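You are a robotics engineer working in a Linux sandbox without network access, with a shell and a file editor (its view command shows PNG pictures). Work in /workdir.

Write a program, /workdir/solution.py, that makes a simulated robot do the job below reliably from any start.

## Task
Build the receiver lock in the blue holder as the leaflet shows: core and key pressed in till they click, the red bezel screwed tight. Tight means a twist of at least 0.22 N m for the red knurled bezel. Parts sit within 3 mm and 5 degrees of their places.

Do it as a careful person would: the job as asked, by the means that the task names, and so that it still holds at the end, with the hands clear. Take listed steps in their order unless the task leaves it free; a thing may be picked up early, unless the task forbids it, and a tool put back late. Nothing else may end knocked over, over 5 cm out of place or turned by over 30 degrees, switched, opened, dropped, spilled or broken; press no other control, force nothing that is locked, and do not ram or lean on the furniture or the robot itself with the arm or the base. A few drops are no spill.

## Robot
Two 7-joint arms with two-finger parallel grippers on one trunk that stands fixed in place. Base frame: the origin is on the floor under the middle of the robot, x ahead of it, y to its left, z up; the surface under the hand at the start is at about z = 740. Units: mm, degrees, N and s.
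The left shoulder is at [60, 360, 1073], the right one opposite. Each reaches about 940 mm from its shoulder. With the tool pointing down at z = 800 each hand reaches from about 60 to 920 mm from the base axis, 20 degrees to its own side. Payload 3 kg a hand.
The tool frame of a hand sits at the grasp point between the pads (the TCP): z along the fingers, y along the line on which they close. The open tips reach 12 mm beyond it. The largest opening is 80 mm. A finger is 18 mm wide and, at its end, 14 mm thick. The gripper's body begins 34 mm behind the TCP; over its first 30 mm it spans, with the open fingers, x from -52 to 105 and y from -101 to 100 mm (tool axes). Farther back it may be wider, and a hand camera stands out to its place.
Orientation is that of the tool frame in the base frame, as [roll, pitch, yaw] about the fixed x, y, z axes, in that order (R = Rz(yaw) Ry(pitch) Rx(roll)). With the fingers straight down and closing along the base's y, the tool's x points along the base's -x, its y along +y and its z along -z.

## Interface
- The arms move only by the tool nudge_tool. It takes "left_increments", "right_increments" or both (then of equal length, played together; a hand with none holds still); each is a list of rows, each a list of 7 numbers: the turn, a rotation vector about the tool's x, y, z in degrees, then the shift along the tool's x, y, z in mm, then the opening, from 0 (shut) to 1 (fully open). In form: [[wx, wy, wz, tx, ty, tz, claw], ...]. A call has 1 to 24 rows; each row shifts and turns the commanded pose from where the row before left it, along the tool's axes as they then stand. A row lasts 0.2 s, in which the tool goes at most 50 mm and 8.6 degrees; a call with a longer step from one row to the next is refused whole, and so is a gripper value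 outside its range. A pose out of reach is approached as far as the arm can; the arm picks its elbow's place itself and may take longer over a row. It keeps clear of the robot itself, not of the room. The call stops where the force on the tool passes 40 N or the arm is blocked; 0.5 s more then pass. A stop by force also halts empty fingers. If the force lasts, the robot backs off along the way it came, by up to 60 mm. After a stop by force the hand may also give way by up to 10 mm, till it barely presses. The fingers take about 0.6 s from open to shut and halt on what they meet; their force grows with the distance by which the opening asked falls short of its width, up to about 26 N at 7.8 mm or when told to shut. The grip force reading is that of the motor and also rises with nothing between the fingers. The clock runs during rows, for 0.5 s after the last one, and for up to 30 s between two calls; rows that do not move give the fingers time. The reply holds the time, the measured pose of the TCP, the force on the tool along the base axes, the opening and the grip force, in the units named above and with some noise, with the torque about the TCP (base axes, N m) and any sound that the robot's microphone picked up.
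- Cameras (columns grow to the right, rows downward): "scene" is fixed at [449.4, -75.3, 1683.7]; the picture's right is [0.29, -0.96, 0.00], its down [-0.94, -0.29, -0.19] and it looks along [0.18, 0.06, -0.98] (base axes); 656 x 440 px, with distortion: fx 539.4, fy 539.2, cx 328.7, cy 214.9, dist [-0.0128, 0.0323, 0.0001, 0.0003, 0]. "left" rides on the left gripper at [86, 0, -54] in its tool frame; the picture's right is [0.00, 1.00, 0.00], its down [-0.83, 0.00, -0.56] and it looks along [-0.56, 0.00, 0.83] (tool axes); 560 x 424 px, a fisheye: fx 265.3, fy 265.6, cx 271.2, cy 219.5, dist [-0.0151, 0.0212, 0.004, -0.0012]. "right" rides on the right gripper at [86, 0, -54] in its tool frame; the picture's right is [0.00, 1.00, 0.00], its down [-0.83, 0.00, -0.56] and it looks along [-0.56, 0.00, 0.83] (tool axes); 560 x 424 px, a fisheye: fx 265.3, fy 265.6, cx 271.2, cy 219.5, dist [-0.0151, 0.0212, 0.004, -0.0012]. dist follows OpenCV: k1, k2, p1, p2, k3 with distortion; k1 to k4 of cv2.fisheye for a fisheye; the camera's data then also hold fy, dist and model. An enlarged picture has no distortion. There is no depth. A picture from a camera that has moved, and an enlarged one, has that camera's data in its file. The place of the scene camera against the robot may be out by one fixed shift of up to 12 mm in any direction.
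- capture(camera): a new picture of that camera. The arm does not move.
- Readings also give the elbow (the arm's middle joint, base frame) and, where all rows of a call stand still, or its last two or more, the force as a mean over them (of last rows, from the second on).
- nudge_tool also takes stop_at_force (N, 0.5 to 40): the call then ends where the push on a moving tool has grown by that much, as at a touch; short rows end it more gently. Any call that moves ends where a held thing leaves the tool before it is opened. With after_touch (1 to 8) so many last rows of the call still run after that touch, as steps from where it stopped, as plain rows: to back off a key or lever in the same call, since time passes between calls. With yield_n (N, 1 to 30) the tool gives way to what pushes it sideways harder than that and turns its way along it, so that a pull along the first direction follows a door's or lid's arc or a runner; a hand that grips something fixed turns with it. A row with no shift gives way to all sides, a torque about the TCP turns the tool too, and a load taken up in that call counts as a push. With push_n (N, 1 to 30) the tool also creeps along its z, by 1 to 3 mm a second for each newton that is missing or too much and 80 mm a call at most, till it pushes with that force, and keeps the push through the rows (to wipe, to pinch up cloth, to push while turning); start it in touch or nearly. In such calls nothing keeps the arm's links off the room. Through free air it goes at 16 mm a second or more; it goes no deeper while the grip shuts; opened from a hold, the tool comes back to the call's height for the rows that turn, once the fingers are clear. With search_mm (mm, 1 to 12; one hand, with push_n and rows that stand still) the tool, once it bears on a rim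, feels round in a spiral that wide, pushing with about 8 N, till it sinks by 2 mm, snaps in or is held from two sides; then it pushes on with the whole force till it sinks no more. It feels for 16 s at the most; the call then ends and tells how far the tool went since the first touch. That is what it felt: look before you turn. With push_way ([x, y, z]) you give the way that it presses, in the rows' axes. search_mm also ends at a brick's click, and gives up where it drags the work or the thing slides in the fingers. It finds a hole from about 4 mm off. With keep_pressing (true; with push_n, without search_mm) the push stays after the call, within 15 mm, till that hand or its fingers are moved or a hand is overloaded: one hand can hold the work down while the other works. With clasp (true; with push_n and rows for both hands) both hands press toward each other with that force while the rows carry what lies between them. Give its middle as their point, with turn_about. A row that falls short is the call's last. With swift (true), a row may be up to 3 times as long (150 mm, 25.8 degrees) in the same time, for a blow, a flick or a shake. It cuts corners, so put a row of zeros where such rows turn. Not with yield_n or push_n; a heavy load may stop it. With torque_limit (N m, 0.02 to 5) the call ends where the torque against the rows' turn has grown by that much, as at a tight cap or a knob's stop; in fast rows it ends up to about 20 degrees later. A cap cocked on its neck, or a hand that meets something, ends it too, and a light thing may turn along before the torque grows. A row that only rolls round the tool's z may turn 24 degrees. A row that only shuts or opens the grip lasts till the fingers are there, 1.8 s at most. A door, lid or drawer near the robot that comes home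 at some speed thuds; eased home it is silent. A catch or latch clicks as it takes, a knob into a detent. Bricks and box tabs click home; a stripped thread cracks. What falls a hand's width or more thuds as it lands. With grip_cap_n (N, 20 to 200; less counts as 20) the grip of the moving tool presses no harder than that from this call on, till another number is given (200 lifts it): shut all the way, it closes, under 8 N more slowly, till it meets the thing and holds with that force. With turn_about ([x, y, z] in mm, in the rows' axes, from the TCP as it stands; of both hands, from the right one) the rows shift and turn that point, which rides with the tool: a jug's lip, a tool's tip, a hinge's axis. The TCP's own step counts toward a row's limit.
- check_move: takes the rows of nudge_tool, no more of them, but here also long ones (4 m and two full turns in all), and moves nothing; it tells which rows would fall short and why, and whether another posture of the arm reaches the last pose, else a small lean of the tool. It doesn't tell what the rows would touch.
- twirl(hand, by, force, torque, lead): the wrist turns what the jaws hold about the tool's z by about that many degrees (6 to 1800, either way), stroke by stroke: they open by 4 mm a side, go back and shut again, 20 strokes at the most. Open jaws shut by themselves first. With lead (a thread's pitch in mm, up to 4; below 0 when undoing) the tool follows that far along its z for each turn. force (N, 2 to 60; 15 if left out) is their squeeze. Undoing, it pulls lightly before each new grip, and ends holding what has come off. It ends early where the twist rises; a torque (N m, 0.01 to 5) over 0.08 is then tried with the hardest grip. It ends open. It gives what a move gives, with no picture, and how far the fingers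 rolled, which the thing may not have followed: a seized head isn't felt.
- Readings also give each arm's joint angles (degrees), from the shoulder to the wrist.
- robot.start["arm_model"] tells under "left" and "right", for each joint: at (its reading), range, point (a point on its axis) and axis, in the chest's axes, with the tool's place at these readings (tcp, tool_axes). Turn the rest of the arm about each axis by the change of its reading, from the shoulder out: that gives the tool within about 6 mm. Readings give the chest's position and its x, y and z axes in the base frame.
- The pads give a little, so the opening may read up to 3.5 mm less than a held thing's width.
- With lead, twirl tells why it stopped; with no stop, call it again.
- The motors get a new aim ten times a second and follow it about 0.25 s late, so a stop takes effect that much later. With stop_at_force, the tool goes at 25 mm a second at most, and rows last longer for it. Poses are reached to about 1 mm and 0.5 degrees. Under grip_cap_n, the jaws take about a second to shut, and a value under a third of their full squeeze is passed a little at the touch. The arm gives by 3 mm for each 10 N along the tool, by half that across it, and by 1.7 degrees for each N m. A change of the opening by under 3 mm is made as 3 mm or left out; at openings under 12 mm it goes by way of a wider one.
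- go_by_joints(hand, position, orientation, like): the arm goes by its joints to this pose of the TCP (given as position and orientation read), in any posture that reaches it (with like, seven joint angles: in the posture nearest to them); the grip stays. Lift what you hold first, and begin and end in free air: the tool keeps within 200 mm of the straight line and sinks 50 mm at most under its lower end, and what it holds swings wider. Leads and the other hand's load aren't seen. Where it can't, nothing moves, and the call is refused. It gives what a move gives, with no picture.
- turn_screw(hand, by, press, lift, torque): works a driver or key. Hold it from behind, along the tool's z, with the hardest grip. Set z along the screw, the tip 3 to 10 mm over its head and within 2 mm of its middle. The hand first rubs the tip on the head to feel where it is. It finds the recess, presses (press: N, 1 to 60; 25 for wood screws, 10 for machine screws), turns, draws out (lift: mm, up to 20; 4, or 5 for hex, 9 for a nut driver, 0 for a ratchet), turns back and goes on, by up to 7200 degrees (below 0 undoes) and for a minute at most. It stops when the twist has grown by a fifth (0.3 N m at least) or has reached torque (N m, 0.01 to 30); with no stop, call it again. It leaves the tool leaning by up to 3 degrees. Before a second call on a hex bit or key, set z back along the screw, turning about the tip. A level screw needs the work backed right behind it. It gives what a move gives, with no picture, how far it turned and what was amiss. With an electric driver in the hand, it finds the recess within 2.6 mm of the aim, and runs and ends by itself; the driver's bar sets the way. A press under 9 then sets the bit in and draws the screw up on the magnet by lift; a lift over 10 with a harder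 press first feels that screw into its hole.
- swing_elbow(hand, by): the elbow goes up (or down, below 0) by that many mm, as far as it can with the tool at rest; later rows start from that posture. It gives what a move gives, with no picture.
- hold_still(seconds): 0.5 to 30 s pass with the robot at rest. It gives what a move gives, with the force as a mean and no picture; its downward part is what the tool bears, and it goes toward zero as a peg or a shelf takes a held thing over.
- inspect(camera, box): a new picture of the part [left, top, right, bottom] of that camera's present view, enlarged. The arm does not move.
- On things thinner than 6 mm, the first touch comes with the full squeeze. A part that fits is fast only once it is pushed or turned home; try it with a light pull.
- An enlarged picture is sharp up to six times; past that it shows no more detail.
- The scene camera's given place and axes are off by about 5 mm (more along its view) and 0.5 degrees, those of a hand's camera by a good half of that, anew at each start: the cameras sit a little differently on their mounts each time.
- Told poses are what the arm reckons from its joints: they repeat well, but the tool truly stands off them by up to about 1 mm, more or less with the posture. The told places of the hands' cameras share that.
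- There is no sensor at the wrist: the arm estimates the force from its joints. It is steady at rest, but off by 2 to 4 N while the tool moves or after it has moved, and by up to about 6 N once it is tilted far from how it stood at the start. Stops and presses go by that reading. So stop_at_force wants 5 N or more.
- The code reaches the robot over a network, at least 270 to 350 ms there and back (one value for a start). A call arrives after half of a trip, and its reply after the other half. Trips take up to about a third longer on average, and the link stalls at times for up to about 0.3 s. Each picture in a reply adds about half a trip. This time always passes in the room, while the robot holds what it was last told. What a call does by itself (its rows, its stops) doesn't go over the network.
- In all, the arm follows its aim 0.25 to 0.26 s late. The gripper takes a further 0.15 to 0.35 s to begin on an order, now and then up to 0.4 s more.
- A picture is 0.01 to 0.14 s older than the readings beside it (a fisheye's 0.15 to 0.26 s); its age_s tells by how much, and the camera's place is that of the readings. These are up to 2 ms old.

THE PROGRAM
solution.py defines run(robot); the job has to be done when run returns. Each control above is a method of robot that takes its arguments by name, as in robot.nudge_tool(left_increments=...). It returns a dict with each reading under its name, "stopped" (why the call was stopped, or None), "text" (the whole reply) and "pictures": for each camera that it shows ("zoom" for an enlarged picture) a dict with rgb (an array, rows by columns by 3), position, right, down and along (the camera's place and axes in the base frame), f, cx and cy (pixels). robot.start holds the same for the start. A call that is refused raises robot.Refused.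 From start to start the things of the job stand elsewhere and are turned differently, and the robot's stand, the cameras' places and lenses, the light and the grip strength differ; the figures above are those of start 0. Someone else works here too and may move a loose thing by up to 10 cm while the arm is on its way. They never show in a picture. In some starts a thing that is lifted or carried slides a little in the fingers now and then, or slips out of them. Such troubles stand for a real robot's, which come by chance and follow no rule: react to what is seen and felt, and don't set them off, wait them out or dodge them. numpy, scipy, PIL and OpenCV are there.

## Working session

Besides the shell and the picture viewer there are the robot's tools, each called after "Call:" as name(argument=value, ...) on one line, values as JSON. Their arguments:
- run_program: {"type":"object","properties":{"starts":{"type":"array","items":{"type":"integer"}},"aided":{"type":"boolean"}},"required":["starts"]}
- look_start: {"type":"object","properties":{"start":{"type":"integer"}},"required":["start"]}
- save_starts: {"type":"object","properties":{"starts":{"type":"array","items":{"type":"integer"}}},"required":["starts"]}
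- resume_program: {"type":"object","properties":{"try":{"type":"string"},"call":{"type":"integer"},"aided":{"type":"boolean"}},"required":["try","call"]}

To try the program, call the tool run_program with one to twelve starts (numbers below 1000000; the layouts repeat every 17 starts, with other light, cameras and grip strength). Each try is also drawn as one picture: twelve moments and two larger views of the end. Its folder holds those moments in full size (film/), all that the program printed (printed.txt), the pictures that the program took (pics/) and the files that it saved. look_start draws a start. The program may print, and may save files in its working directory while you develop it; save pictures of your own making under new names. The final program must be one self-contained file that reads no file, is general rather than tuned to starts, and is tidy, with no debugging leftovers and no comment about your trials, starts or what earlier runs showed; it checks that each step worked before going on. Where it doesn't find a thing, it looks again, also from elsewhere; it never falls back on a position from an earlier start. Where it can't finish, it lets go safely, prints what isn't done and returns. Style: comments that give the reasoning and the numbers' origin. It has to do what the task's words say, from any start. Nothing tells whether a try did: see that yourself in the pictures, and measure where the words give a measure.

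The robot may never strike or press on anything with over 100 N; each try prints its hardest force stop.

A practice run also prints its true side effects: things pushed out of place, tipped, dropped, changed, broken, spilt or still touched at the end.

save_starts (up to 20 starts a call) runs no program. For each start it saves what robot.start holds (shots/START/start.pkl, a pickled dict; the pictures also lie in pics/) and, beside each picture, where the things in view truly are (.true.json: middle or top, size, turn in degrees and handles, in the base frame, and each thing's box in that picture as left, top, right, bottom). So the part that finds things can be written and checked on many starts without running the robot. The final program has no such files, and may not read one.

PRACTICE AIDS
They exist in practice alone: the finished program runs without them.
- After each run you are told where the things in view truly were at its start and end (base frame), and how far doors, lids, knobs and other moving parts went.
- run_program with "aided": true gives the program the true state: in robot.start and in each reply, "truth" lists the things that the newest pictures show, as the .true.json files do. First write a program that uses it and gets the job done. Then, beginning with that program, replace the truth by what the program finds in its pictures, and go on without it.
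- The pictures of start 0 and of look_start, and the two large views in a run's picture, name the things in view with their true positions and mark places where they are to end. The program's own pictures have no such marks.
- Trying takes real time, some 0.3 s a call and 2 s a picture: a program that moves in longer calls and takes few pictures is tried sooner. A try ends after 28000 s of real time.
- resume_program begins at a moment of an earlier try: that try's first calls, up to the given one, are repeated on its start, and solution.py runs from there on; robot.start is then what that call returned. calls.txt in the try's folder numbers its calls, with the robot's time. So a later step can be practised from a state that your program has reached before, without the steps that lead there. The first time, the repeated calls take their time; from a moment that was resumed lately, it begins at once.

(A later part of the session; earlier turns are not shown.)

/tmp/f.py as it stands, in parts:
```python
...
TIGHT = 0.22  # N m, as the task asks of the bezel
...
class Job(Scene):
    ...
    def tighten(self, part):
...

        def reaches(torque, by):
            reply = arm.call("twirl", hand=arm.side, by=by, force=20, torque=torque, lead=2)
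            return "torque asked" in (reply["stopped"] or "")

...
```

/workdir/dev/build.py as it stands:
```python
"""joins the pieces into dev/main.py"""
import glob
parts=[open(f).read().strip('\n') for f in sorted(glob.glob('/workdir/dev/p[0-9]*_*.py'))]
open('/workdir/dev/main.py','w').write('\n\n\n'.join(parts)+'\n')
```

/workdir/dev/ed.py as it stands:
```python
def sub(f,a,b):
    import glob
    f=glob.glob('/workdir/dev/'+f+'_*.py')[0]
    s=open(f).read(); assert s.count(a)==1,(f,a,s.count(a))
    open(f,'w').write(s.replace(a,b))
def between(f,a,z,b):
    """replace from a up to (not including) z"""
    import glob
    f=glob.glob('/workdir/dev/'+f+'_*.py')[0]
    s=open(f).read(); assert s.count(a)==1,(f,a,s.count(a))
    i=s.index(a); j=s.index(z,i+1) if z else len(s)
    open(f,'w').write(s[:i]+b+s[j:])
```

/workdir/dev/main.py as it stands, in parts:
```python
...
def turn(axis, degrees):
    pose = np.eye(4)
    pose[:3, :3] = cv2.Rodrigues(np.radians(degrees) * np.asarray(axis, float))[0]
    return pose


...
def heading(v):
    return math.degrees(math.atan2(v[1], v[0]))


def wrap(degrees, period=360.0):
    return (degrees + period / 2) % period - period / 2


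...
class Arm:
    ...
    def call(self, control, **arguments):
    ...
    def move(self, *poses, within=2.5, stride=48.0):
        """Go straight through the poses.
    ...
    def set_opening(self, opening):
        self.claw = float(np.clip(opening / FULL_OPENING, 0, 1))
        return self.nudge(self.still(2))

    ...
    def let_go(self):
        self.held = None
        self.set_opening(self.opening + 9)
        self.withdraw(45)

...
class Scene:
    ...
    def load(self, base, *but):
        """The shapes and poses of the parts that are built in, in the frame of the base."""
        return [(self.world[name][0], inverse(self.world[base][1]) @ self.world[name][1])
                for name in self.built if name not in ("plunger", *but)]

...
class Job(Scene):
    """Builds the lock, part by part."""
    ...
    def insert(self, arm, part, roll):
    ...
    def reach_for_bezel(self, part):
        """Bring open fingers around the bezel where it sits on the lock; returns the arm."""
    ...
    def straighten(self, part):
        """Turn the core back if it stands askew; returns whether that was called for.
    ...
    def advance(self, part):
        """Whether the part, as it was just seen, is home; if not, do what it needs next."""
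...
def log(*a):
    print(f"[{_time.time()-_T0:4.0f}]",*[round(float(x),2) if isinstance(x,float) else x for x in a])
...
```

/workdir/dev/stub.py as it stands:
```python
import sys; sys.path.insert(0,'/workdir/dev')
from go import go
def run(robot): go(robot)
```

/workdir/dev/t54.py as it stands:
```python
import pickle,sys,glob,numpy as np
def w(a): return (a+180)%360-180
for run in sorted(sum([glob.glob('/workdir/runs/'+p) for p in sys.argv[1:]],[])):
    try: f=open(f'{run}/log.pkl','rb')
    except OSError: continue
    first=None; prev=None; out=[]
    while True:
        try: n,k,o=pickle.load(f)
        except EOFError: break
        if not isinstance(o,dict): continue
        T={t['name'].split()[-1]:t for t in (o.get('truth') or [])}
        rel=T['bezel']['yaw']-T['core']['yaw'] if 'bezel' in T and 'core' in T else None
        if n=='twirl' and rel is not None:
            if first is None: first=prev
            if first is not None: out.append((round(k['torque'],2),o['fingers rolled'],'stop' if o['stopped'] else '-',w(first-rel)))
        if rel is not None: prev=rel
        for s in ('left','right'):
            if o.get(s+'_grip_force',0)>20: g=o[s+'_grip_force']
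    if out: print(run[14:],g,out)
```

```bash
cd /workdir/dev; grep -n "twirl" x*.py e*.py exp.py faults*.py | cut -c1-220; grep -lE "twirl" ../runs/0[12]*/out.txt | head -40 | tr '\n' ' '; python3 - <<'E'
import pickle
f=open('/workdir/runs/036_start86/log.pkl','rb')
while True:
    try: n,k,o=pickle.load(f)
    except EOFError: break
    if n=='twirl':
        print(k,[ (a,b) for a,b in o.items() if a not in('pictures','truth','text') and not a.startswith(('left','chest'))][:30]); print(o['text'][-420:]); last=o
print([t for t in last['truth'] if 'bezel' in t['name']])
E
```

```text
exp.py:51:                r=arm.call('twirl',hand=arm.side,by=900,force=20,torque=.3,lead=2); log('twirl',arm.pose[:3,3]-tool[:3,3],arm.force,r['text'])
exp.py:51:                r=arm.call('twirl',hand=arm.side,by=900,force=20,torque=.3,lead=2); log('twirl',arm.pose[:3,3]-tool[:3,3],arm.force,r['text'])
../runs/014_start0/out.txt ../runs/020_start4/out.txt ../runs/021_start0/out.txt ../runs/021_start7/out.txt ../runs/021_start8/out.txt ../runs/022_start10/out.txt ../runs/022_start11/out.txt ../runs/022_start13/out.txt ../runs/022_start15/out.txt ../runs/022_start2/out.txt ../runs/022_start3/out.txt ../runs/022_start6/out.txt ../runs/022_start9/out.txt ../runs/023_start17/out.txt ../runs/023_start18/out.txt ../runs/023_start21/out.txt ../runs/023_start22/out.txt ../runs/023_start24/out.txt ../runs/023_start25/out.txt ../runs/023_start33/out.txt ../runs/026_start37/out.txt ../runs/026_start43/out.txt ../runs/026_start45/out.txt ../runs/026_start48/out.txt ../runs/026_start49/out.txt ../runs/027_start47/out.txt ../runs/027_start50/out.txt ../runs/027_start51/out.txt ../runs/027_start52/out.txt ../runs/027_start55/out.txt ../runs/027_start56/out.txt ../runs/027_start58/out.txt ../runs/027_start59/out.txt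 ../runs/028_start53/out.txt ../runs/028_start54/out.txt ../runs/028_start57/out.txt ../runs/028_start60/out.txt ../runs/028_start61/out.txt ../runs/028_start63/out.txt ../runs/028_start64/out.txt {'hand': 'right', 'by': 700, 'force': 20, 'torque': 0.154, 'lead': 2} [('stopped', None), ('time_s', 839.9), ('right_position', [643.1, -184.7, 827.8]), ('right_orientation', [-178.9, 0.2, -149.5]), ('right_wrist_force', [0.1, -0.9, 0.4]), ('right_mean force', [0.2, -0.84, 0.4]), ('right_ft_torque', [0.09, 0.05, -0.27]), ('right_opening', 53.5), ('right_grip_force', 0.0), ('right_joint angles', [15.7, 30.7, 1.2, 114.5, -2.9, 34.4, -11.4]), ('right_elbow', [282.8, -295.0, 1302.2]), ('fingers rolled', 700.0), ('strokes', 6)]
_orientation: [-178.9, 0.2, -149.5]
right_wrist_force: [0.1, -0.9, 0.4]
right_mean force: [0.2, -0.84, 0.4]
right_ft_torque: [0.09, 0.05, -0.27]
right_opening: 53.5
right_grip_force: 0.0
right_joint angles: [15.7, 30.7, 1.2, 114.5, -2.9, 34.4, -11.4]
right_elbow: [282.8, -295.0, 1302.2]
chest position: [-0.1, 0.1, 1073.1]
chest axes: [[1.0, 0.0, 0.0], [0.0, 1.0, 0.0], [0.0, 0.0, 1.0]]
fingers rolled: 700.0
strokes: 6
{'hand': 'right', 'by': 700, 'force': 20, 'torque': 0.154, 'lead': 2} [('stopped', 'the twist at the wrist rose to the torque asked for'), ('time_s', 879.5), ('right_position', [642.5, -184.4, 828.5]), ('right_orientation', [-178.6, -0.2, -109.6]), ('right_wrist_force', [-1.2, -0.2, -0.1]), ('right_mean force', [-1.02, -0.26, -0.04]), ('right_ft_torque', [0.24, 0.0, -0.16]), ('right_opening', 53.5), ('right_grip_force', 0.0), ('right_joint angles', [8.3, 30.8, 8.6, 114.9, -9.5, 33.9, -46.9]), ('right_elbow', [288.1, -314.0, 1303.0]), ('fingers rolled', 366.0), ('strokes', 5)]
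2, -0.1]
right_mean force: [-1.02, -0.26, -0.04]
right_ft_torque: [0.24, 0.0, -0.16]
right_opening: 53.5
right_grip_force: 0.0
right_joint angles: [8.3, 30.8, 8.6, 114.9, -9.5, 33.9, -46.9]
right_elbow: [288.1, -314.0, 1303.0]
chest position: [-0.1, 0.1, 1073.1]
chest axes: [[1.0, 0.0, 0.0], [0.0, 1.0, 0.0], [0.0, 0.0, 1.0]]
fingers rolled: 366.0
strokes: 5
stopped: the twist at the wrist rose to the torque asked for
{'hand': 'right', 'by': 80, 'force': 20, 'torque': 0.33, 'lead': 2} [('stopped', None), ('time_s', 896.8), ('right_position', [642.5, -184.8, 828.6]), ('right_orientation', [180.0, 1.3, 158.2]), ('right_wrist_force', [-1.2, -0.9, 0.5]), ('right_mean force', [-1.14, -0.33, 0.69]), ('right_ft_torque', [0.18, -0.08, -0.16]), ('right_opening', 52.9), ('right_grip_force', 0.1), ('right_joint angles', [22.7, 30.5, -5.8, 115.1, 3.9, 33.5, 36.2]), ('right_elbow', [276.9, -277.9, 1302.9]), ('fingers rolled', 80.0), ('strokes', 3)]
orientation: [180.0, 1.3, 158.2]
right_wrist_force: [-1.2, -0.9, 0.5]
right_mean force: [-1.14, -0.33, 0.69]
right_ft_torque: [0.18, -0.08, -0.16]
right_opening: 52.9
right_grip_force: 0.1
right_joint angles: [22.7, 30.5, -5.8, 115.1, 3.9, 33.5, 36.2]
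right_elbow: [276.9, -277.9, 1302.9]
chest position: [-0.1, 0.1, 1073.1]
chest axes: [[1.0, 0.0, 0.0], [0.0, 1.0, 0.0], [0.0, 0.0, 1.0]]
fingers rolled: 80.0
strokes: 3
{'hand': 'right', 'by': 80, 'force': 20, 'torque': 0.275, 'lead': 2} [('stopped', 'the twist at the wrist rose to the torque asked for'), ('time_s', 910.0), ('right_position', [642.8, -184.6, 828.2]), ('right_orientation', [-179.9, 1.4, 148.5]), ('right_wrist_force', [-0.7, -0.9, 1.2]), ('right_mean force', [-0.77, -0.79, 1.18]), ('right_ft_torque', [0.4, 0.08, -0.23]), ('right_opening', 52.7), ('right_grip_force', 0.2), ('right_joint angles', [24.7, 30.8, -7.8, 114.9, 5.2, 33.8, 45.2]), ('right_elbow', [276.1, -273.1, 1303.0]), ('fingers rolled', 2.0), ('strokes', 2)]
 -0.9, 1.2]
right_mean force: [-0.77, -0.79, 1.18]
right_ft_torque: [0.4, 0.08, -0.23]
right_opening: 52.7
right_grip_force: 0.2
right_joint angles: [24.7, 30.8, -7.8, 114.9, 5.2, 33.8, 45.2]
right_elbow: [276.1, -273.1, 1303.0]
chest position: [-0.1, 0.1, 1073.1]
chest axes: [[1.0, 0.0, 0.0], [0.0, 1.0, 0.0], [0.0, 0.0, 1.0]]
fingers rolled: 2.0
strokes: 2
stopped: the twist at the wrist rose to the torque asked for
[{'name': 'red knurled bezel', 'centre': [643.0, -184.0, 817.0], 'size': [35.0, 35.0, 15.0], 'yaw': 122.0, 'tilt': 0, 'foot_top_z': [810.0, 825.0]}]
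```

```bash
cd /workdir/dev; cat go.py p9_dev.py; grep SAVED ../runs/036_start87/out.txt ../runs/036_start85/out.txt
```

```text
import main,traceback
from rec import Rec,quiet
def go(robot,resume=None,then=None):
    quiet()
    try:
        robot=Rec(robot)
        if not resume: return main.run(robot)
        run,name=resume
        state,b,arms=main.undump(f'/workdir/runs/{run}/{name}.pkl')
        robot.start=dict(robot.start); robot.start['pictures']=dict(right=arms[0][3],left=arms[1][3])
        job=main.Job(robot); job.world.update(state.pop('world')); vars(job).update(state); job.builder=job.arms[b]
        for a,v in zip(job.arms,arms): a.mount,a.claw,a.held,a.lens=v
        if then: return then(job)
        names=[p.name for p in main.PARTS]
        for part in main.PARTS[names.index(name):]:
            main.log('=====',part.name,job.arms[0].readings['time_s'])
            if not job.build(part): print('NOT BUILT',part.name); break
        job.clear_hands(part)
    except Exception: print(traceback.format_exc())
import time as _time, pickle as _pickle
_T0=_time.time(); _N=[0]
def log(*a):
    print(f"[{_time.time()-_T0:4.0f}]",*[round(float(x),2) if isinstance(x,float) else x for x in a])
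def shot(view,items,tag,only=99):
    im=(255*(view.rgb[...,::-1]/255.)**0.7).astype(np.uint8)
    for n,(sh,pose) in enumerate(items[:only]):
        P,T=view.edges_of(sh,pose,[i for i in items if i[0] is not sh])
        for u in view.project(apply(pose,P)): cv2.circle(im,(int(u[0]*16),int(u[1]*16)),10,(0,255,0) if n==0 else (255,160,0),-1,cv2.LINE_AA,4)
    _N[0]+=1; cv2.imwrite(f"s{_N[0]:03d}_{tag}.jpg",im); print(f"    s{_N[0]:03d}_{tag} c{CALLS[0]}")
CALLS=[0]
def truth(arm,name,fresh=False):
    if 'truth' not in arm.readings: return ''
    T=arm.call('capture',camera='scene')['truth'] if fresh else arm.readings['truth']
    return [(t['centre'],t['tilt'],t['yaw']) for t in T if t['name'].endswith(name)]
class _P(_pickle.Pickler):
    def persistent_id(s,o):
        if isinstance(o,Shape):
            for k,v in globals().items():
                if v is o: return ('S',k)
            if o is TABLE[0]: return ('T',0)
            if o is UNSEEN[0]: return ('U',0)
        if isinstance(o,Part): return ('P',PARTS.index(o))
        if isinstance(o,np.ndarray) and o.ndim==3 and o.dtype==np.uint8:
            return ('I',cv2.imencode('.jpg',o,[1,98,cv2.IMWRITE_JPEG_SAMPLING_FACTOR,cv2.IMWRITE_JPEG_SAMPLING_FACTOR_444])[1].tobytes())
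        if isinstance(o,View):
            return ('V',(o.lens,o.pose,o.screens,{k:getattr(o,k) for k in('tool','grey') if hasattr(o,k)}))
class _U(_pickle.Unpickler):
    def persistent_load(s,p):
        k,v=p
        if k=='S': return globals()[v]
        if k=='T': return TABLE[0]
        if k=='U': return UNSEEN[0]
        if k=='P': return PARTS[v]
        if k=='I': return cv2.imdecode(np.frombuffer(v,np.uint8),1)
        if k=='V':
            w=View(*v[:3]); w.__dict__.update(v[3]); return w
_D=[0]
def dump(tag,job,**o):
    _D[0]+=1
    _P(open(f'd{_D[0]:03d}_{tag}.pkl','wb')).dump(dict(world=job.world,built=job.built,shot=_N[0],**o))
def undump(f): return _U(open(f,'rb')).load()
def checkpoint(job,name):
    _P(open(name+'.pkl','wb')).dump(({k:v for k,v in vars(job).items() if k not in('arms','builder')},job.arms.index(job.builder),[(a.mount,a.claw,a.held,a.lens) for a in job.arms])); log('SAVED',name,'calls',CALLS[0])
../runs/036_start87/out.txt:[   0] SAVED shell calls 0
../runs/036_start87/out.txt:[ 360] SAVED pin calls 54
../runs/036_start87/out.txt:[ 467] SAVED plunger calls 103
../runs/036_start87/out.txt:[ 583] SAVED barrel calls 159
../runs/036_start87/out.txt:[ 731] SAVED core calls 218
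../runs/036_start87/out.txt:[ 906] SAVED boot calls 279
../runs/036_start87/out.txt:[1142] SAVED bezel calls 373
../runs/036_start87/out.txt:[1579] SAVED key calls 479
../runs/036_start85/out.txt:[   0] SAVED shell calls 0
../runs/036_start85/out.txt:[ 351] SAVED pin calls 54
../runs/036_start85/out.txt:[ 453] SAVED plunger calls 102
../runs/036_start85/out.txt:[ 573] SAVED barrel calls 157
../runs/036_start85/out.txt:[ 666] SAVED core calls 192
../runs/036_start85/out.txt:[ 851] SAVED boot calls 257
../runs/036_start85/out.txt:[ 952] SAVED bezel calls 294
../runs/036_start85/out.txt:[1306] SAVED key calls 358
```

```bash
cd /workdir/dev; python3 - <<'E'
from ed import *
between('p8','    def straighten(self, part):','    def advance(self, part):','''    def straighten(self, part):
        """Turn the core back if it stands askew; returns whether that was called for.

        Tightening takes barrel and core to the end of their lugs' play, 6 degrees in all. Core and
        tight bezel turn back as one, so the thread stays tight. They take the shell along through
        its own play, to 1 degree from the holder's heading, which is therefore the aim.
        """
        askew = wrap(heading(self.built["core"][:3, 0]) - 1, 180)
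        if abs(askew) < 2 or self.turns_back == 3:
            return False
        self.turns_back += 1
        arm = self.reach_for_bezel(part)
        arm.set_opening(0)
        arm.move(arm.pose @ turn(Z, askew), within=1)  # the tool's z points down
        log("straightened", askew, arm.opening, arm.force)
        self.built["core"] = self.built["core"] @ turn(Z, -askew)
        arm.let_go()
        return True

''')
E
grep -n "def distance_between" -A5 p1_geometry.py
cat > x9.py <<'E'
"""bezel angle against the torque asked of twirl"""
import main,sys
from main import *
from go import go as _go
def rel(r):
    T={t['name'].split()[-1]:t for t in r['truth']}
    return T['bezel']['yaw']-T['core']['yaw'],T['bezel']['centre'][2],T['core']['yaw']-T['holder']['yaw']
def tighten(self,part):
    arm=self.reach_for_bezel(part); r0=rel(arm.call('capture',camera=arm.side))[0]
    def tw(by,torque=None,force=20):
        k=dict(torque=torque) if torque else {}
        r=arm.call('twirl',hand=arm.side,by=by,force=force,lead=2 if by>0 else -2,**k)
        a,z,c=rel(r); log('TW',by,torque,'rolled',r['fingers rolled'],r['stopped'],'angle',wrap(r0-a),z,wrap(c,180),r.get('heard'),arm.opening)
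    tw(700,.154); tw(280,.154)
    for t in (0.05,0.1,0.154,0.22,0.28,0.33,0.4,0.5):
        tw(200,t); tw(-90)
    tw(200,.154); tw(80,.33)
    self.fast.add(part.name); arm.let_go()
def go(robot,run):
    main.Job.tighten=tighten
    _go(robot,resume=(run,'bezel'))
E
python3 build.py; cat > ../solution.py <<'E'
import sys; sys.path.insert(0,'/workdir/dev')
from x9 import go
def run(robot): go(robot,'036_start85')
E
```

```text
68:def distance_between(a, b):
69-    """How far two poses are apart, in mm; a degree counts as one."""
70-    step = inverse(a) @ b
71-    return max(np.linalg.norm(step[:3, 3]), np.linalg.norm(turn_of(step)))
72-
73-
```

Call:
resume_program(try="036_start85", call=294, aided=true)

```text
start 85: the program ran to its end; ended at 1199 s after 126 calls; force stops 0; side effects: none; picture: runs/037_start85/film.png
truly, at the start (base frame, mm): blue lock holder middle [632.0, -125.0, 756.0], turned -170.0 degrees; chrome lock shell middle [692.0, 272.0, 779.0], turned -14.0 degrees; long steel pin middle [725.0, 163.0, 765.0], turned -5.0 degrees; dark plunger middle [779.0, 163.0, 750.0], turned -93.0 degrees; brass barrel middle [635.0, 104.0, 762.0], turned -9.0 degrees; rubber boot middle [603.0, 270.0, 762.0], turned -8.0 degrees; black faced core middle [609.0, 67.0, 758.0], turned -22.0 degrees; red knurled bezel middle [582.0, 164.0, 756.0], turned -95.0 degrees; orange key middle [577.0, 94.0, 775.0], turned -95.0 degrees; receiver parts board middle [647.0, 163.0, 752.0], turned -95.0 degrees; receiver lock leaflet middle [910.0, -45.0, 873.0], turned -90.0 degrees
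truly, at the end (base frame, mm): blue lock holder middle [632.0, -125.0, 756.0], turned -170.0 degrees; chrome lock shell middle [689.0, -116.0, 790.0], turned 10.0 degrees; long steel pin middle [636.0, -124.0, 771.0], turned -80.0 degrees; dark plunger middle [689.0, -115.0, 784.0], turned 169.0 degrees; brass barrel middle [689.0, -116.0, 807.0], turned 9.0 degrees; rubber boot middle [689.0, -115.0, 797.0], turned -36.0 degrees; black faced core middle [689.0, -116.0, 814.0], turned -172.0 degrees; red knurled bezel middle [689.0, -116.0, 817.0], turned 153.0 degrees; orange key middle [689.0, -116.0, 832.0], turned -170.0 degrees; green t-shirt middle [613.0, -647.0, 781.0], its own corners (two of the hem, then the upper outer ends) [[744.0, -648.0, 743.0], [597.0, -671.0, 742.0], [710.0, -542.0, 741.0], [698.0, -713.0, 741.0]], the middle of its top edge [483.0, -621.0, 748.0], 13% lying open
```

```bash
cd /workdir; grep -E "TW|keyway|straightened|TROUBLE|^[a-z]+: |NOT" runs/037_start85/out.txt | cut -c1-260
```

```text
[ 626] keyway 0.47 -0.17 [('holder', [([632.0, -125.0, 756.0], 0, -170.0)]), ('shell', [([688.0, -115.0, 790.0], 0, 10.0)]), ('core', [([689.0, -115.0, 814.0], 0, -169.0)]), ('bezel', [([688.0, -115.0, 821.0], 0, -120.0)])]
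[ 738] TW 700 0.15 rolled 700.0 None angle -22.0 818.0 -1.0 None 53.4
[ 802] TW 280 0.15 rolled 280.0 None angle -101.0 817.0 0.0 None 53.4
[ 843] TW 200 0.05 rolled 48.0 the twist at the wrist rose to the torque asked for angle -50.0 817.0 0.0 None 53.4
[ 865] TW -90 None rolled -90.0 None angle -139.0 818.0 1.0 None 53.4
[ 907] TW 200 0.1 rolled 110.0 the twist at the wrist rose to the torque asked for angle -12.0 817.0 -3.0 None 53.4
[ 928] TW -90 None rolled -90.0 None angle -94.0 817.0 4.0 None 53.4
[ 966] TW 200 0.15 rolled 87.0 the twist at the wrist rose to the torque asked for angle 3.0 817.0 -3.0 None 53.4
[ 988] TW -90 None rolled -90.0 None angle -80.0 817.0 4.0 None 53.4
[1026] TW 200 0.22 rolled 87.0 the twist at the wrist rose to the torque asked for angle 25.0 817.0 -4.0 None 53.4
[1064] TW -90 None rolled -90.0 None angle -56.0 817.0 5.0 None 53.4
[1108] TW 200 0.28 rolled 109.0 the twist at the wrist rose to the torque asked for angle 67.0 817.0 -6.0 None 52.5
[1149] TW -90 None rolled -90.0 None angle 50.0 817.0 4.0 None 53.4
[1179] TW 200 0.33 rolled 3.0 the twist at the wrist rose to the torque asked for angle 51.0 817.0 -3.0 None 53.4
[1237] TW -90 None rolled -90.0 None angle 32.0 817.0 6.0 None 53.4
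[1276] TW 200 0.4 rolled 36.0 the twist at the wrist rose to the torque asked for angle 57.0 817.0 -7.0 None 52.5
[1313] TW -90 None rolled -90.0 None angle 28.0 817.0 5.0 None 53.1
[1345] TW 200 0.5 rolled 200.0 None angle 83.0 817.0 -8.0 None 54.9
[1381] TW -90 None rolled -90.0 None angle 83.0 817.0 -2.0 None 53.7
[1406] TW 200 0.15 rolled 2.0 the twist at the wrist rose to the torque asked for angle 84.0 817.0 -2.0 None 53.4
[1436] TW 80 0.33 rolled 11.0 the twist at the wrist rose to the torque asked for angle 84.0 817.0 -5.0 None 54.9
[1443] keyway 0.59 -3.47 [('holder', [([632.0, -125.0, 756.0], 0, -170.0)]), ('shell', [([689.0, -115.0, 790.0], 0, 10.0)]), ('core', [([689.0, -115.0, 814.0], 0, -175.0)]), ('bezel', [([689.0, -115.0, 817.0], 0, 150.0)])]
[1465] straightened -4.47 34.5 [-1.   0.5  0.7]
[1474] keyway 0.61 0.4 [('holder', [([632.0, -125.0, 756.0], 0, -170.0)]), ('shell', [([689.0, -115.0, 790.0], 0, 11.0)]), ('core', [([688.0, -115.0, 814.0], 0, -171.0)]), ('bezel', [([689.0, -115.0, 817.0], 0, 154.0)])]
```

```bash
cd /workdir/dev; python3 - <<'E'
from ed import *
between('p8','        def reaches(torque, by):','        arm.let_go()\n\n    def straighten','''        def reaches(torque, by, force=60):
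            reply = arm.call("twirl", hand=arm.side, by=by, force=force, torque=torque, lead=2)
            log("twirl", torque, reply["fingers rolled"], reply["strokes"], arm.force, arm.opening)
            return "torque asked" in (reply["stopped"] or "")

        # It runs freely for three turns; then the twist grows by 0.004 N m a degree. The arm reads
        # it only to 0.1 N m, so 50 degrees more give a margin, as far as twice the torque allows.
        # Weak fingers slip before that; the lower torques tell whether they have done enough.
        if any(reaches(0.7 * TIGHT, 700, 20) for _ in range(3)):
            firm = [reaches(2 * TIGHT, 25) for _ in range(2)]
            if any(firm) or any(reaches(margin * TIGHT, 15) for margin in (1.5, 1.25, 1.05)):
                self.fast.add(part.name)
''')
sub('p8',"lugs' play, 6 degrees in all.","lugs' play, 7 degrees in all.")
E
python3 build.py; python3 strip.py /tmp/f.py; cp stub.py ../solution.py
```

```text
2378 lines; long: []
```

Call:
run_program(starts=[88,89,90,91,92,93], aided=true)

```text
start 88: the program ran to its end; ended at 1043 s after 434 calls; force stops 0; side effects: none; picture: runs/038_start88/film.png
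truly, at the start (base frame, mm): blue lock holder middle [663.0, -221.0, 756.0], turned -53.0 degrees; chrome lock shell middle [637.0, 139.0, 779.0], turned 113.0 degrees; long steel pin middle [728.0, 64.0, 765.0], turned 3.0 degrees; dark plunger middle [629.0, 59.0, 759.0], turned -110.0 degrees; brass barrel middle [787.0, 50.0, 750.0], turned -95.0 degrees; rubber boot middle [583.0, 121.0, 762.0], turned -88.0 degrees; black faced core middle [652.0, -103.0, 748.0], turned 111.0 degrees; red knurled bezel middle [733.0, 183.0, 755.0], turned -44.0 degrees; orange key middle [590.0, -24.0, 775.0], turned -88.0 degrees; receiver parts board middle [651.0, 54.0, 752.0], turned -88.0 degrees; green t-shirt middle [613.0, -747.0, 781.0], its own corners (two of the hem, then the upper outer ends) [[744.0, -748.0, 743.0], [597.0, -771.0, 742.0], [710.0, -642.0, 741.0], [698.0, -813.0, 741.0]], the middle of its top edge [483.0, -721.0, 748.0], 13% lying open
truly, at the end (base frame, mm): blue lock holder middle [663.0, -221.0, 756.0], turned -53.0 degrees; chrome lock shell middle [629.0, -175.0, 790.0], turned 128.0 degrees; long steel pin middle [660.0, -218.0, 771.0], turned 36.0 degrees; dark plunger middle [628.0, -175.0, 784.0], turned -129.0 degrees; brass barrel middle [629.0, -175.0, 807.0], turned 126.0 degrees; rubber boot middle [628.0, -175.0, 797.0], turned -108.0 degrees; black faced core middle [629.0, -175.0, 814.0], turned 126.0 degrees; red knurled bezel middle [629.0, -175.0, 817.0], turned -147.0 degrees; orange key middle [629.0, -176.0, 832.0], turned -54.0 degrees; green t-shirt middle [613.0, -747.0, 781.0], its own corners (two of the hem, then the upper outer ends) [[744.0, -748.0, 743.0], [597.0, -771.0, 742.0], [710.0, -642.0, 741.0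], [698.0, -813.0, 741.0]], the middle of its top edge [483.0, -721.0, 748.0], 13% lying open

start 89: the program ran to its end; ended at 1121 s after 477 calls; force stops 0; side effects: none; picture: runs/038_start89/film.png
truly, at the start (base frame, mm): blue lock holder middle [638.0, -205.0, 756.0], turned 18.0 degrees; chrome lock shell middle [704.0, 1.0, 779.0], turned 153.0 degrees; long steel pin middle [720.0, 109.0, 765.0], turned -5.0 degrees; dark plunger middle [763.0, 200.0, 759.0], turned -24.0 degrees; brass barrel middle [717.0, 246.0, 750.0], turned 162.0 degrees; rubber boot middle [603.0, 213.0, 762.0], turned -159.0 degrees; black faced core middle [650.0, 212.0, 758.0], turned -151.0 degrees; red knurled bezel middle [631.0, 92.0, 756.0], turned 123.0 degrees; orange key middle [569.0, 47.0, 775.0], turned -98.0 degrees; receiver parts board middle [642.0, 113.0, 752.0], turned -98.0 degrees; receiver lock leaflet middle [913.0, -106.0, 873.0], turned -92.0 degrees
truly, at the end (base frame, mm): blue lock holder middle [638.0, -205.0, 756.0], turned 18.0 degrees; chrome lock shell middle [583.0, -223.0, 790.0], turned -161.0 degrees; long steel pin middle [634.0, -206.0, 771.0], turned -72.0 degrees; dark plunger middle [584.0, -222.0, 784.0], turned 108.0 degrees; brass barrel middle [584.0, -223.0, 807.0], turned 17.0 degrees; rubber boot middle [583.0, -222.0, 797.0], turned 169.0 degrees; black faced core middle [584.0, -223.0, 814.0], turned -162.0 degrees; red knurled bezel middle [583.0, -223.0, 817.0], turned 50.0 degrees; orange key middle [584.0, -222.0, 833.0], turned -159.0 degrees; green t-shirt middle [613.0, -697.0, 781.0], its own corners (two of the hem, then the upper outer ends) [[744.0, -698.0, 743.0], [597.0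, -721.0, 742.0], [709.0, -592.0, 741.0], [698.0, -764.0, 741.0]], the middle of its top edge [482.0, -671.0, 748.0], 13% lying open

start 90: the program ran to its end; ended at 1828 s after 743 calls; force stops 0; side effects: none; picture: runs/038_start90/film.png
truly, at the start (base frame, mm): blue lock holder middle [655.0, -177.0, 756.0], turned -11.0 degrees; chrome lock shell middle [758.0, 285.0, 755.0], turned -178.0 degrees; long steel pin middle [793.0, 112.0, 765.0], turned 2.0 degrees; dark plunger middle [770.0, -42.0, 750.0], turned 3.0 degrees; brass barrel middle [819.0, -35.0, 753.0], turned -47.0 degrees; rubber boot middle [650.0, 175.0, 762.0], turned -90.0 degrees; black faced core middle [758.0, 154.0, 758.0], turned 28.0 degrees; red knurled bezel middle [686.0, 80.0, 756.0], turned -16.0 degrees; orange key middle [651.0, 30.0, 775.0], turned -90.0 degrees; receiver parts board middle [715.0, 105.0, 752.0], turned -90.0 degrees
truly, at the end (base frame, mm): blue lock holder middle [655.0, -177.0, 756.0], turned -11.0 degrees; chrome lock shell middle [598.0, -167.0, 790.0], turned 170.0 degrees; long steel pin middle [650.0, -177.0, 771.0], turned 78.0 degrees; dark plunger middle [598.0, -167.0, 784.0], turned 126.0 degrees; brass barrel middle [598.0, -167.0, 807.0], turned -12.0 degrees; rubber boot middle [598.0, -167.0, 797.0], turned -116.0 degrees; black faced core middle [598.0, -167.0, 814.0], turned 168.0 degrees; red knurled bezel middle [598.0, -167.0, 817.0], turned -66.0 degrees; orange key middle [598.0, -167.0, 832.0], turned 169.0 degrees; green t-shirt middle [663.0, -697.0, 781.0], its own corners (two of the hem, then the upper outer ends) [[794.0, -698.0, 743.0], [647.0, -721.0, 742.0], [759.0, -592.0, 741.0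], [748.0, -764.0, 741.0]], the middle of its top edge [532.0, -671.0, 748.0], 13% lying open

start 91: the program ran to its end; ended at 1226 s after 509 calls; force stops 0; side effects: none; picture: runs/038_start91/film.png
truly, at the start (base frame, mm): blue lock holder middle [622.0, -81.0, 756.0], turned -17.0 degrees; chrome lock shell middle [580.0, 210.0, 779.0], turned 101.0 degrees; long steel pin middle [743.0, 212.0, 765.0], turned 2.0 degrees; dark plunger middle [619.0, 305.0, 759.0], turned 130.0 degrees; brass barrel middle [757.0, 98.0, 762.0], turned 18.0 degrees; rubber boot middle [691.0, 72.0, 758.0], turned -104.0 degrees; black faced core middle [727.0, 354.0, 748.0], turned 68.0 degrees; red knurled bezel middle [635.0, 129.0, 756.0], turned 10.0 degrees; orange key middle [601.0, 130.0, 775.0], turned -90.0 degrees; receiver parts board middle [665.0, 205.0, 752.0], turned -90.0 degrees; receiver lock leaflet middle [917.0, -1.0, 873.0], turned -91.0 degrees
truly, at the end (base frame, mm): blue lock holder middle [622.0, -81.0, 756.0], turned -17.0 degrees; chrome lock shell middle [568.0, -64.0, 790.0], turned -17.0 degrees; long steel pin middle [619.0, -80.0, 771.0], turned 71.0 degrees; dark plunger middle [568.0, -64.0, 784.0], turned -61.0 degrees; brass barrel middle [568.0, -64.0, 807.0], turned -19.0 degrees; rubber boot middle [569.0, -63.0, 797.0], turned -47.0 degrees; black faced core middle [568.0, -64.0, 814.0], turned -19.0 degrees; red knurled bezel middle [568.0, -64.0, 817.0], turned -101.0 degrees; orange key middle [569.0, -64.0, 833.0], turned -17.0 degrees; green t-shirt middle [613.0, -597.0, 781.0], its own corners (two of the hem, then the upper outer ends) [[744.0, -598.0, 743.0], [597.0, -621.0, 742.0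], [710.0, -492.0, 741.0], [698.0, -663.0, 741.0]], the middle of its top edge [483.0, -571.0, 748.0], 13% lying open

start 92: the program ran to its end; ended at 1147 s after 476 calls; force stops 0; side effects: none; picture: runs/038_start92/film.png
truly, at the start (base frame, mm): blue lock holder middle [604.0, -240.0, 756.0], turned 44.0 degrees; chrome lock shell middle [737.0, 287.0, 755.0], turned -173.0 degrees; long steel pin middle [748.0, 116.0, 765.0], turned -2.0 degrees; dark plunger middle [580.0, 182.0, 759.0], turned 148.0 degrees; brass barrel middle [728.0, -2.0, 762.0], turned 5.0 degrees; rubber boot middle [600.0, -10.0, 759.0], turned 51.0 degrees; black faced core middle [681.0, 214.0, 758.0], turned 4.0 degrees; red knurled bezel middle [642.0, 87.0, 756.0], turned -74.0 degrees; orange key middle [601.0, 45.0, 775.0], turned -94.0 degrees; receiver parts board middle [670.0, 115.0, 752.0], turned -94.0 degrees; receiver lock leaflet middle [911.0, -131.0, 873.0], turned -89.0 degrees
truly, at the end (base frame, mm): blue lock holder middle [604.0, -240.0, 756.0], turned 44.0 degrees; chrome lock shell middle [563.0, -280.0, 790.0], turned -135.0 degrees; long steel pin middle [601.0, -243.0, 771.0], turned -46.0 degrees; rubber boot middle [563.0, -280.0, 797.0], turned 74.0 degrees; black faced core middle [563.0, -279.0, 814.0], turned 41.0 degrees; red knurled bezel middle [563.0, -280.0, 817.0], turned -144.0 degrees; orange key middle [564.0, -279.0, 833.0], turned -139.0 degrees; green t-shirt middle [613.0, -697.0, 781.0], its own corners (two of the hem, then the upper outer ends) [[744.0, -698.0, 743.0], [597.0, -721.0, 742.0], [709.0, -592.0, 741.0], [698.0, -764.0, 741.0]], the middle of its top edge [482.0, -671.0, 748.0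], 13% lying open

start 93: the program ran to its end; ended at 1107 s after 477 calls; force stops 0; side effects: none; picture: runs/038_start93/film.png
truly, at the start (base frame, mm): blue lock holder middle [606.0, -201.0, 756.0], turned -73.0 degrees; chrome lock shell middle [744.0, 163.0, 779.0], turned -21.0 degrees; long steel pin middle [743.0, 62.0, 765.0], turned 1.0 degrees; dark plunger middle [767.0, -106.0, 750.0], turned -125.0 degrees; brass barrel middle [608.0, 208.0, 750.0], turned -1.0 degrees; rubber boot middle [668.0, 144.0, 762.0], turned -117.0 degrees; black faced core middle [699.0, -58.0, 757.0], turned -95.0 degrees; red knurled bezel middle [604.0, 62.0, 756.0], turned -14.0 degrees; orange key middle [601.0, -20.0, 775.0], turned -90.0 degrees; receiver parts board middle [665.0, 55.0, 752.0], turned -90.0 degrees
truly, at the end (base frame, mm): blue lock holder middle [606.0, -201.0, 756.0], turned -73.0 degrees; chrome lock shell middle [590.0, -146.0, 790.0], turned -73.0 degrees; long steel pin middle [605.0, -197.0, 771.0], turned -163.0 degrees; rubber boot middle [589.0, -146.0, 797.0], turned -133.0 degrees; black faced core middle [590.0, -147.0, 814.0], turned 106.0 degrees; red knurled bezel middle [590.0, -146.0, 817.0], turned -66.0 degrees; orange key middle [590.0, -147.0, 832.0], turned -73.0 degrees; green t-shirt middle [613.0, -747.0, 781.0], its own corners (two of the hem, then the upper outer ends) [[744.0, -748.0, 743.0], [597.0, -771.0, 742.0], [710.0, -642.0, 741.0], [698.0, -813.0, 741.0]], the middle of its top edge [483.0, -721.0, 748.0], 13% lying open
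```

```bash
cd /workdir; python3 dev/t54.py '038_*'; for s in 88 89 90 91 92 93; do echo == $s; grep -E "keyway|straightened|TROUBLE|^[a-z]+: |crack" runs/038_start$s/out.txt | sed -E "s/\[\('holder.*//" | cut -c1-200; done
```

```text
038_start88 32.1 [(0.15, 700.0, '-', -19.0), (0.15, 345.0, 'stop', 3.0), (0.44, 9.0, 'stop', 27.0), (0.44, 7.0, 'stop', 30.0)]
038_start89 38.7 [(0.15, 700.0, '-', -32.0), (0.15, 376.0, 'stop', -2.0), (0.44, 25.0, '-', 18.0), (0.44, 25.0, '-', 40.0), (0.33, 1.0, 'stop', 47.0)]
038_start90 42.1 [(0.15, 700.0, '-', -30.0), (0.15, 352.0, 'stop', -5.0), (0.44, 25.0, '-', 16.0), (0.44, 1.0, 'stop', 23.0)]
038_start91 24.4 [(0.15, 700.0, '-', -26.0), (0.15, 358.0, 'stop', 3.0), (0.44, 10.0, 'stop', 26.0), (0.44, 25.0, '-', 29.0)]
038_start92 24.3 [(0.15, 700.0, '-', -25.0), (0.15, 395.0, 'stop', 4.0), (0.44, 10.0, 'stop', 26.0), (0.44, 25.0, '-', 33.0)]
038_start93 40.8 [(0.15, 700.0, '-', -21.0), (0.15, 383.0, 'stop', -1.0), (0.44, 25.0, '-', 21.0), (0.44, 7.0, 'stop', 32.0)]
== 88
[1100] keyway 0.54 -0.92 
[1342] keyway 0.63 -5.14 
[1360] straightened -6.14 34.8 [ 0.  -0.2  0.2]
[1369] keyway 0.63 -4.7 
[1387] straightened -5.7 35.3 [-0.5  1.   1.3]
[1395] keyway 0.63 -4.22 
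[1417] straightened -5.22 34.3 [-0.5  0.2  0.6]
[1426] keyway 0.62 -1.59 
== 89
plunger: stopped in row 10 (left hand): the held thing left the tool; the commanded pose is now the measured one
[ 513] TROUBLE [([537.0, -171.0, 750.0], 180, -65.0)]
[1267] keyway 0.45 2.36 
[1527] keyway 0.55 -7.41 
[1549] straightened -8.41 35.2 [ 1.8 -1.   0. ]
[1556] keyway 0.53 -0.34 
== 90
[1996] keyway 0.51 2.09 
[2224] keyway 0.62 -5.99 
[2242] straightened -6.99 35.1 [-0.1 -0.2 -0.7]
[2250] keyway 0.57 -0.33 
== 91
plunger: the plunger isn't as it was
[ 488] TROUBLE [([588.0, 259.0, 759.0], 90, 146.0)]
plunger: the plunger isn't where it was
[ 498] TROUBLE [([588.0, 259.0, 759.0], 90, 146.0)]
plunger: the plunger has slid
[ 833] TROUBLE [([566.0, -63.0, 871.0], 3, -164.0)]
boot: stopped in row 1 (left hand): the held thing left the tool; the commanded pose is now the measured one
[1161] TROUBLE [([691.0, 72.0, 761.0], 19, -103.0)]
bezel: no clear way for the left hand
[1260] TROUBLE [([635.0, 130.0, 786.0], 0, 10.0)]
[1325] keyway 0.41 -1.15 
[1574] keyway 0.63 -8.67 
[1600] straightened -9.67 35.2 [1.3 0.1 0.4]
[1610] keyway 0.65 -2.33 
[1633] straightened -3.33 35.5 [ 0.7 -1.8  0. ]
[1644] keyway 0.61 -0.32 
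== 92
shell: the shell has slid
[ 437] TROUBLE [([564.0, -279.0, 843.0], 4, 45.0)]
bezel: the bezel isn't as it was
[1099] TROUBLE [([622.0, 170.0, 756.0], 0, -74.0)]
bezel: the bezel isn't where it was
[1116] TROUBLE [([622.0, 170.0, 756.0], 0, -74.0)]
[1267] keyway 0.56 1.02 
[1504] keyway 0.62 -7.65 
[1528] straightened -8.65 34.9 [-0.2  2.7 -0.3]
[1537] keyway 0.64 -3.06 
[1558] straightened -4.06 35.2 [-0.9  0.  -0.9]
[1567] keyway 0.62 -2.77 
[1589] straightened -3.77 35.0 [-1.7  0.4  2.7]
[1597] keyway 0.62 -2.99 
heard: snap
== 93
boot: the boot isn't where it was
[ 990] TROUBLE [([668.0, 144.0, 762.0], 0, -117.0)]
[1216] keyway 0.56 -1.29 
[1439] keyway 0.63 -6.24 
[1460] straightened -7.24 35.0 [1.7 0.6 1. ]
[1469] keyway 0.59 -1.95 
[1490] straightened -2.95 35.3 [0.2 0.7 0.5]
[1498] keyway 0.6 -0.47 
```

```bash
cd /workdir/dev; cat > t55.py <<'E'
import pickle,sys,numpy as np
for run in sys.argv[1:]:
    f=open(f'/workdir/runs/{run}/log.pkl','rb'); i=-1; print(run); prev=None; tw=False
    while True:
        try: n,k,o=pickle.load(f)
        except EOFError: break
        i+=1; tw|=n=='twirl'
        if tw and n=='nudge_tool':
            side='left' if 'left_increments' in k else 'right'
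            rows=np.array(k[side+'_increments'])
            if 30<prev[side+'_opening']<37 or 30<o[side+'_opening']<37 and o[side+'_grip_force']>5:
                T={t['name'].split()[-1]:t for t in (o.get('truth') or [])}
                P={t['name'].split()[-1]:t for t in (prev.get('truth') or [])}
                print(' ',i,len(rows),'cmd',rows[:,2].sum().round(1),'tool',round(o[side+'_orientation'][2]-prev[side+'_orientation'][2],1),'open',o[side+'_opening'],'grip',o[side+'_grip_force'],'F',o[side+'_wrist_force'],[(p,P[p]['yaw'],T[p]['yaw']) for p in ('shell','core','bezel') if p in T and p in P])
        prev=o
E
python3 t55.py 038_start88 038_start92 038_start89 | cut -c1-200
```

```text
038_start88Traceback (most recent call last):
  File "/workdir/dev/t55.py", line 11, in <module>
    if 30<prev[side+'_opening']<37 or 30<o[side+'_opening']<37 and o[side+'_grip_force']>5:
          ~~~~^^^^^^^^^^^^^^^^^
KeyError: 'left_opening'
```

```bash
cd /workdir/dev; sed -i 's/^        prev=o$/        prev={**(prev or {}),**o}/' t55.py; python3 t55.py 038_start88 038_start92 038_start89 | cut -c1-200
```

```text
038_start88
  359 2 cmd 0.0 tool 0.0 open 35.3 grip 31.6 F [1.3, 0.3, -0.7] [('shell', 128.0, 128.0), ('core', 123.0, 123.0), ('bezel', -150.0, -150.0)]
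  360 2 cmd -6.1 tool 6.0 open 34.8 grip 32.3 F [0.0, -0.2, 0.2] [('shell', 128.0, 129.0), ('core', 123.0, 123.0), ('bezel', -150.0, -150.0)]
  361 2 cmd 0.0 tool 0.0 open 43.9 grip 0.1 F [0.0, -0.4, 0.1] [('shell', 129.0, 129.0), ('core', 123.0, 123.0), ('bezel', -150.0, -150.0)]
  373 2 cmd 0.0 tool 0.0 open 35.0 grip 32.0 F [0.3, -0.6, 0.1] [('shell', 129.0, 129.0), ('core', 123.0, 123.0), ('bezel', -150.0, -150.0)]
  374 2 cmd -5.7 tool 5.3 open 35.3 grip 31.9 F [-0.5, 1.0, 1.3] [('shell', 129.0, 129.0), ('core', 123.0, 124.0), ('bezel', -150.0, -150.0)]
  375 2 cmd 0.0 tool 0.6 open 44.4 grip 0.2 F [-0.4, 1.0, 1.4] [('shell', 129.0, 129.0), ('core', 124.0, 124.0), ('bezel', -150.0, -150.0)]
  387 2 cmd 0.0 tool 0.3 open 34.3 grip 32.2 F [0.1, 0.0, 0.3] [('shell', 129.0, 128.0), ('core', 124.0, 123.0), ('bezel', -150.0, -150.0)]
  388 2 cmd -5.2 tool 4.7 open 34.3 grip 31.7 F [-0.5, 0.2, 0.6] [('shell', 128.0, 129.0), ('core', 123.0, 126.0), ('bezel', -150.0, -147.0)]
  389 2 cmd 0.0 tool 0.6 open 43.4 grip 0.1 F [-0.6, 0.2, 0.6] [('shell', 129.0, 129.0), ('core', 126.0, 126.0), ('bezel', -147.0, -147.0)]
  402 2 cmd 0.0 tool 0.0 open 15.4 grip 0.1 F [-0.4, 0.5, -0.5] [('shell', 129.0, 129.0), ('core', 126.0, 126.0), ('bezel', -147.0, -147.0)]
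038_start92
  402 2 cmd 0.0 tool 0.1 open 35.2 grip 24.2 F [-0.8, 1.3, -0.6] [('shell', -138.0, -137.0), ('core', 36.0, 36.0), ('bezel', -149.0, -148.0)]
  403 3 cmd -8.6 tool 8.5 open 34.9 grip 23.9 F [-0.2, 2.7, -0.3] [('shell', -137.0, -134.0), ('core', 36.0, 41.0), ('bezel', -148.0, -144.0)]
  404 2 cmd 0.0 tool 0.0 open 43.9 grip 0.0 F [0.1, 3.1, -0.5] [('shell', -134.0, -134.0), ('core', 41.0, 41.0), ('bezel', -144.0, -144.0)]
  416 2 cmd 0.0 tool 0.0 open 35.4 grip 23.9 F [-2.3, 0.3, 0.0] [('shell', -134.0, -134.0), ('core', 41.0, 41.0), ('bezel', -144.0, -144.0)]
  417 2 cmd -4.1 tool 3.6 open 35.2 grip 23.8 F [-0.9, 0.0, -0.9] [('shell', -134.0, -134.0), ('core', 41.0, 41.0), ('bezel', -144.0, -144.0)]
  418 2 cmd 0.0 tool 0.5 open 44.2 grip 0.2 F [-1.3, 0.5, -0.2] [('shell', -134.0, -134.0), ('core', 41.0, 41.0), ('bezel', -144.0, -144.0)]
  430 2 cmd 0.0 tool 0.1 open 35.4 grip 24.2 F [-1.1, 1.0, 1.6] [('shell', -134.0, -134.0), ('core', 41.0, 41.0), ('bezel', -144.0, -144.0)]
  431 2 cmd -3.8 tool 3.3 open 35.0 grip 23.0 F [-1.7, 0.4, 2.7] [('shell', -134.0, -134.0), ('core', 41.0, 41.0), ('bezel', -144.0, -144.0)]
  432 2 cmd 0.0 tool 0.2 open 44.0 grip 0.1 F [-1.2, -0.2, 2.9] [('shell', -134.0, -134.0), ('core', 41.0, 41.0), ('bezel', -144.0, -144.0)]
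  445 2 cmd 0.0 tool 0.0 open 16.2 grip 0.0 F [-1.3, 0.9, 1.3] [('shell', -134.0, -134.0), ('core', 41.0, 41.0), ('bezel', -144.0, -144.0)]
038_start89
  430 2 cmd 0.0 tool 0.0 open 35.2 grip 38.2 F [2.3, 0.4, 0.4] [('shell', -162.0, -162.0), ('core', -169.0, -169.0), ('bezel', 42.0, 43.0)]
  431 3 cmd -8.4 tool -351.9 open 35.2 grip 38.8 F [1.8, -1.0, 0.0] [('shell', -162.0, -160.0), ('core', -169.0, -161.0), ('bezel', 43.0, 50.0)]
  432 2 cmd 0.0 tool 0.1 open 44.2 grip 0.1 F [2.1, -1.8, 0.0] [('shell', -160.0, -160.0), ('core', -161.0, -162.0), ('bezel', 50.0, 50.0)]
  445 2 cmd 0.0 tool 0.1 open 16.2 grip 0.0 F [0.6, 0.2, -1.9] [('shell', -160.0, -160.0), ('core', -162.0, -162.0), ('bezel', 50.0, 50.0)]
```

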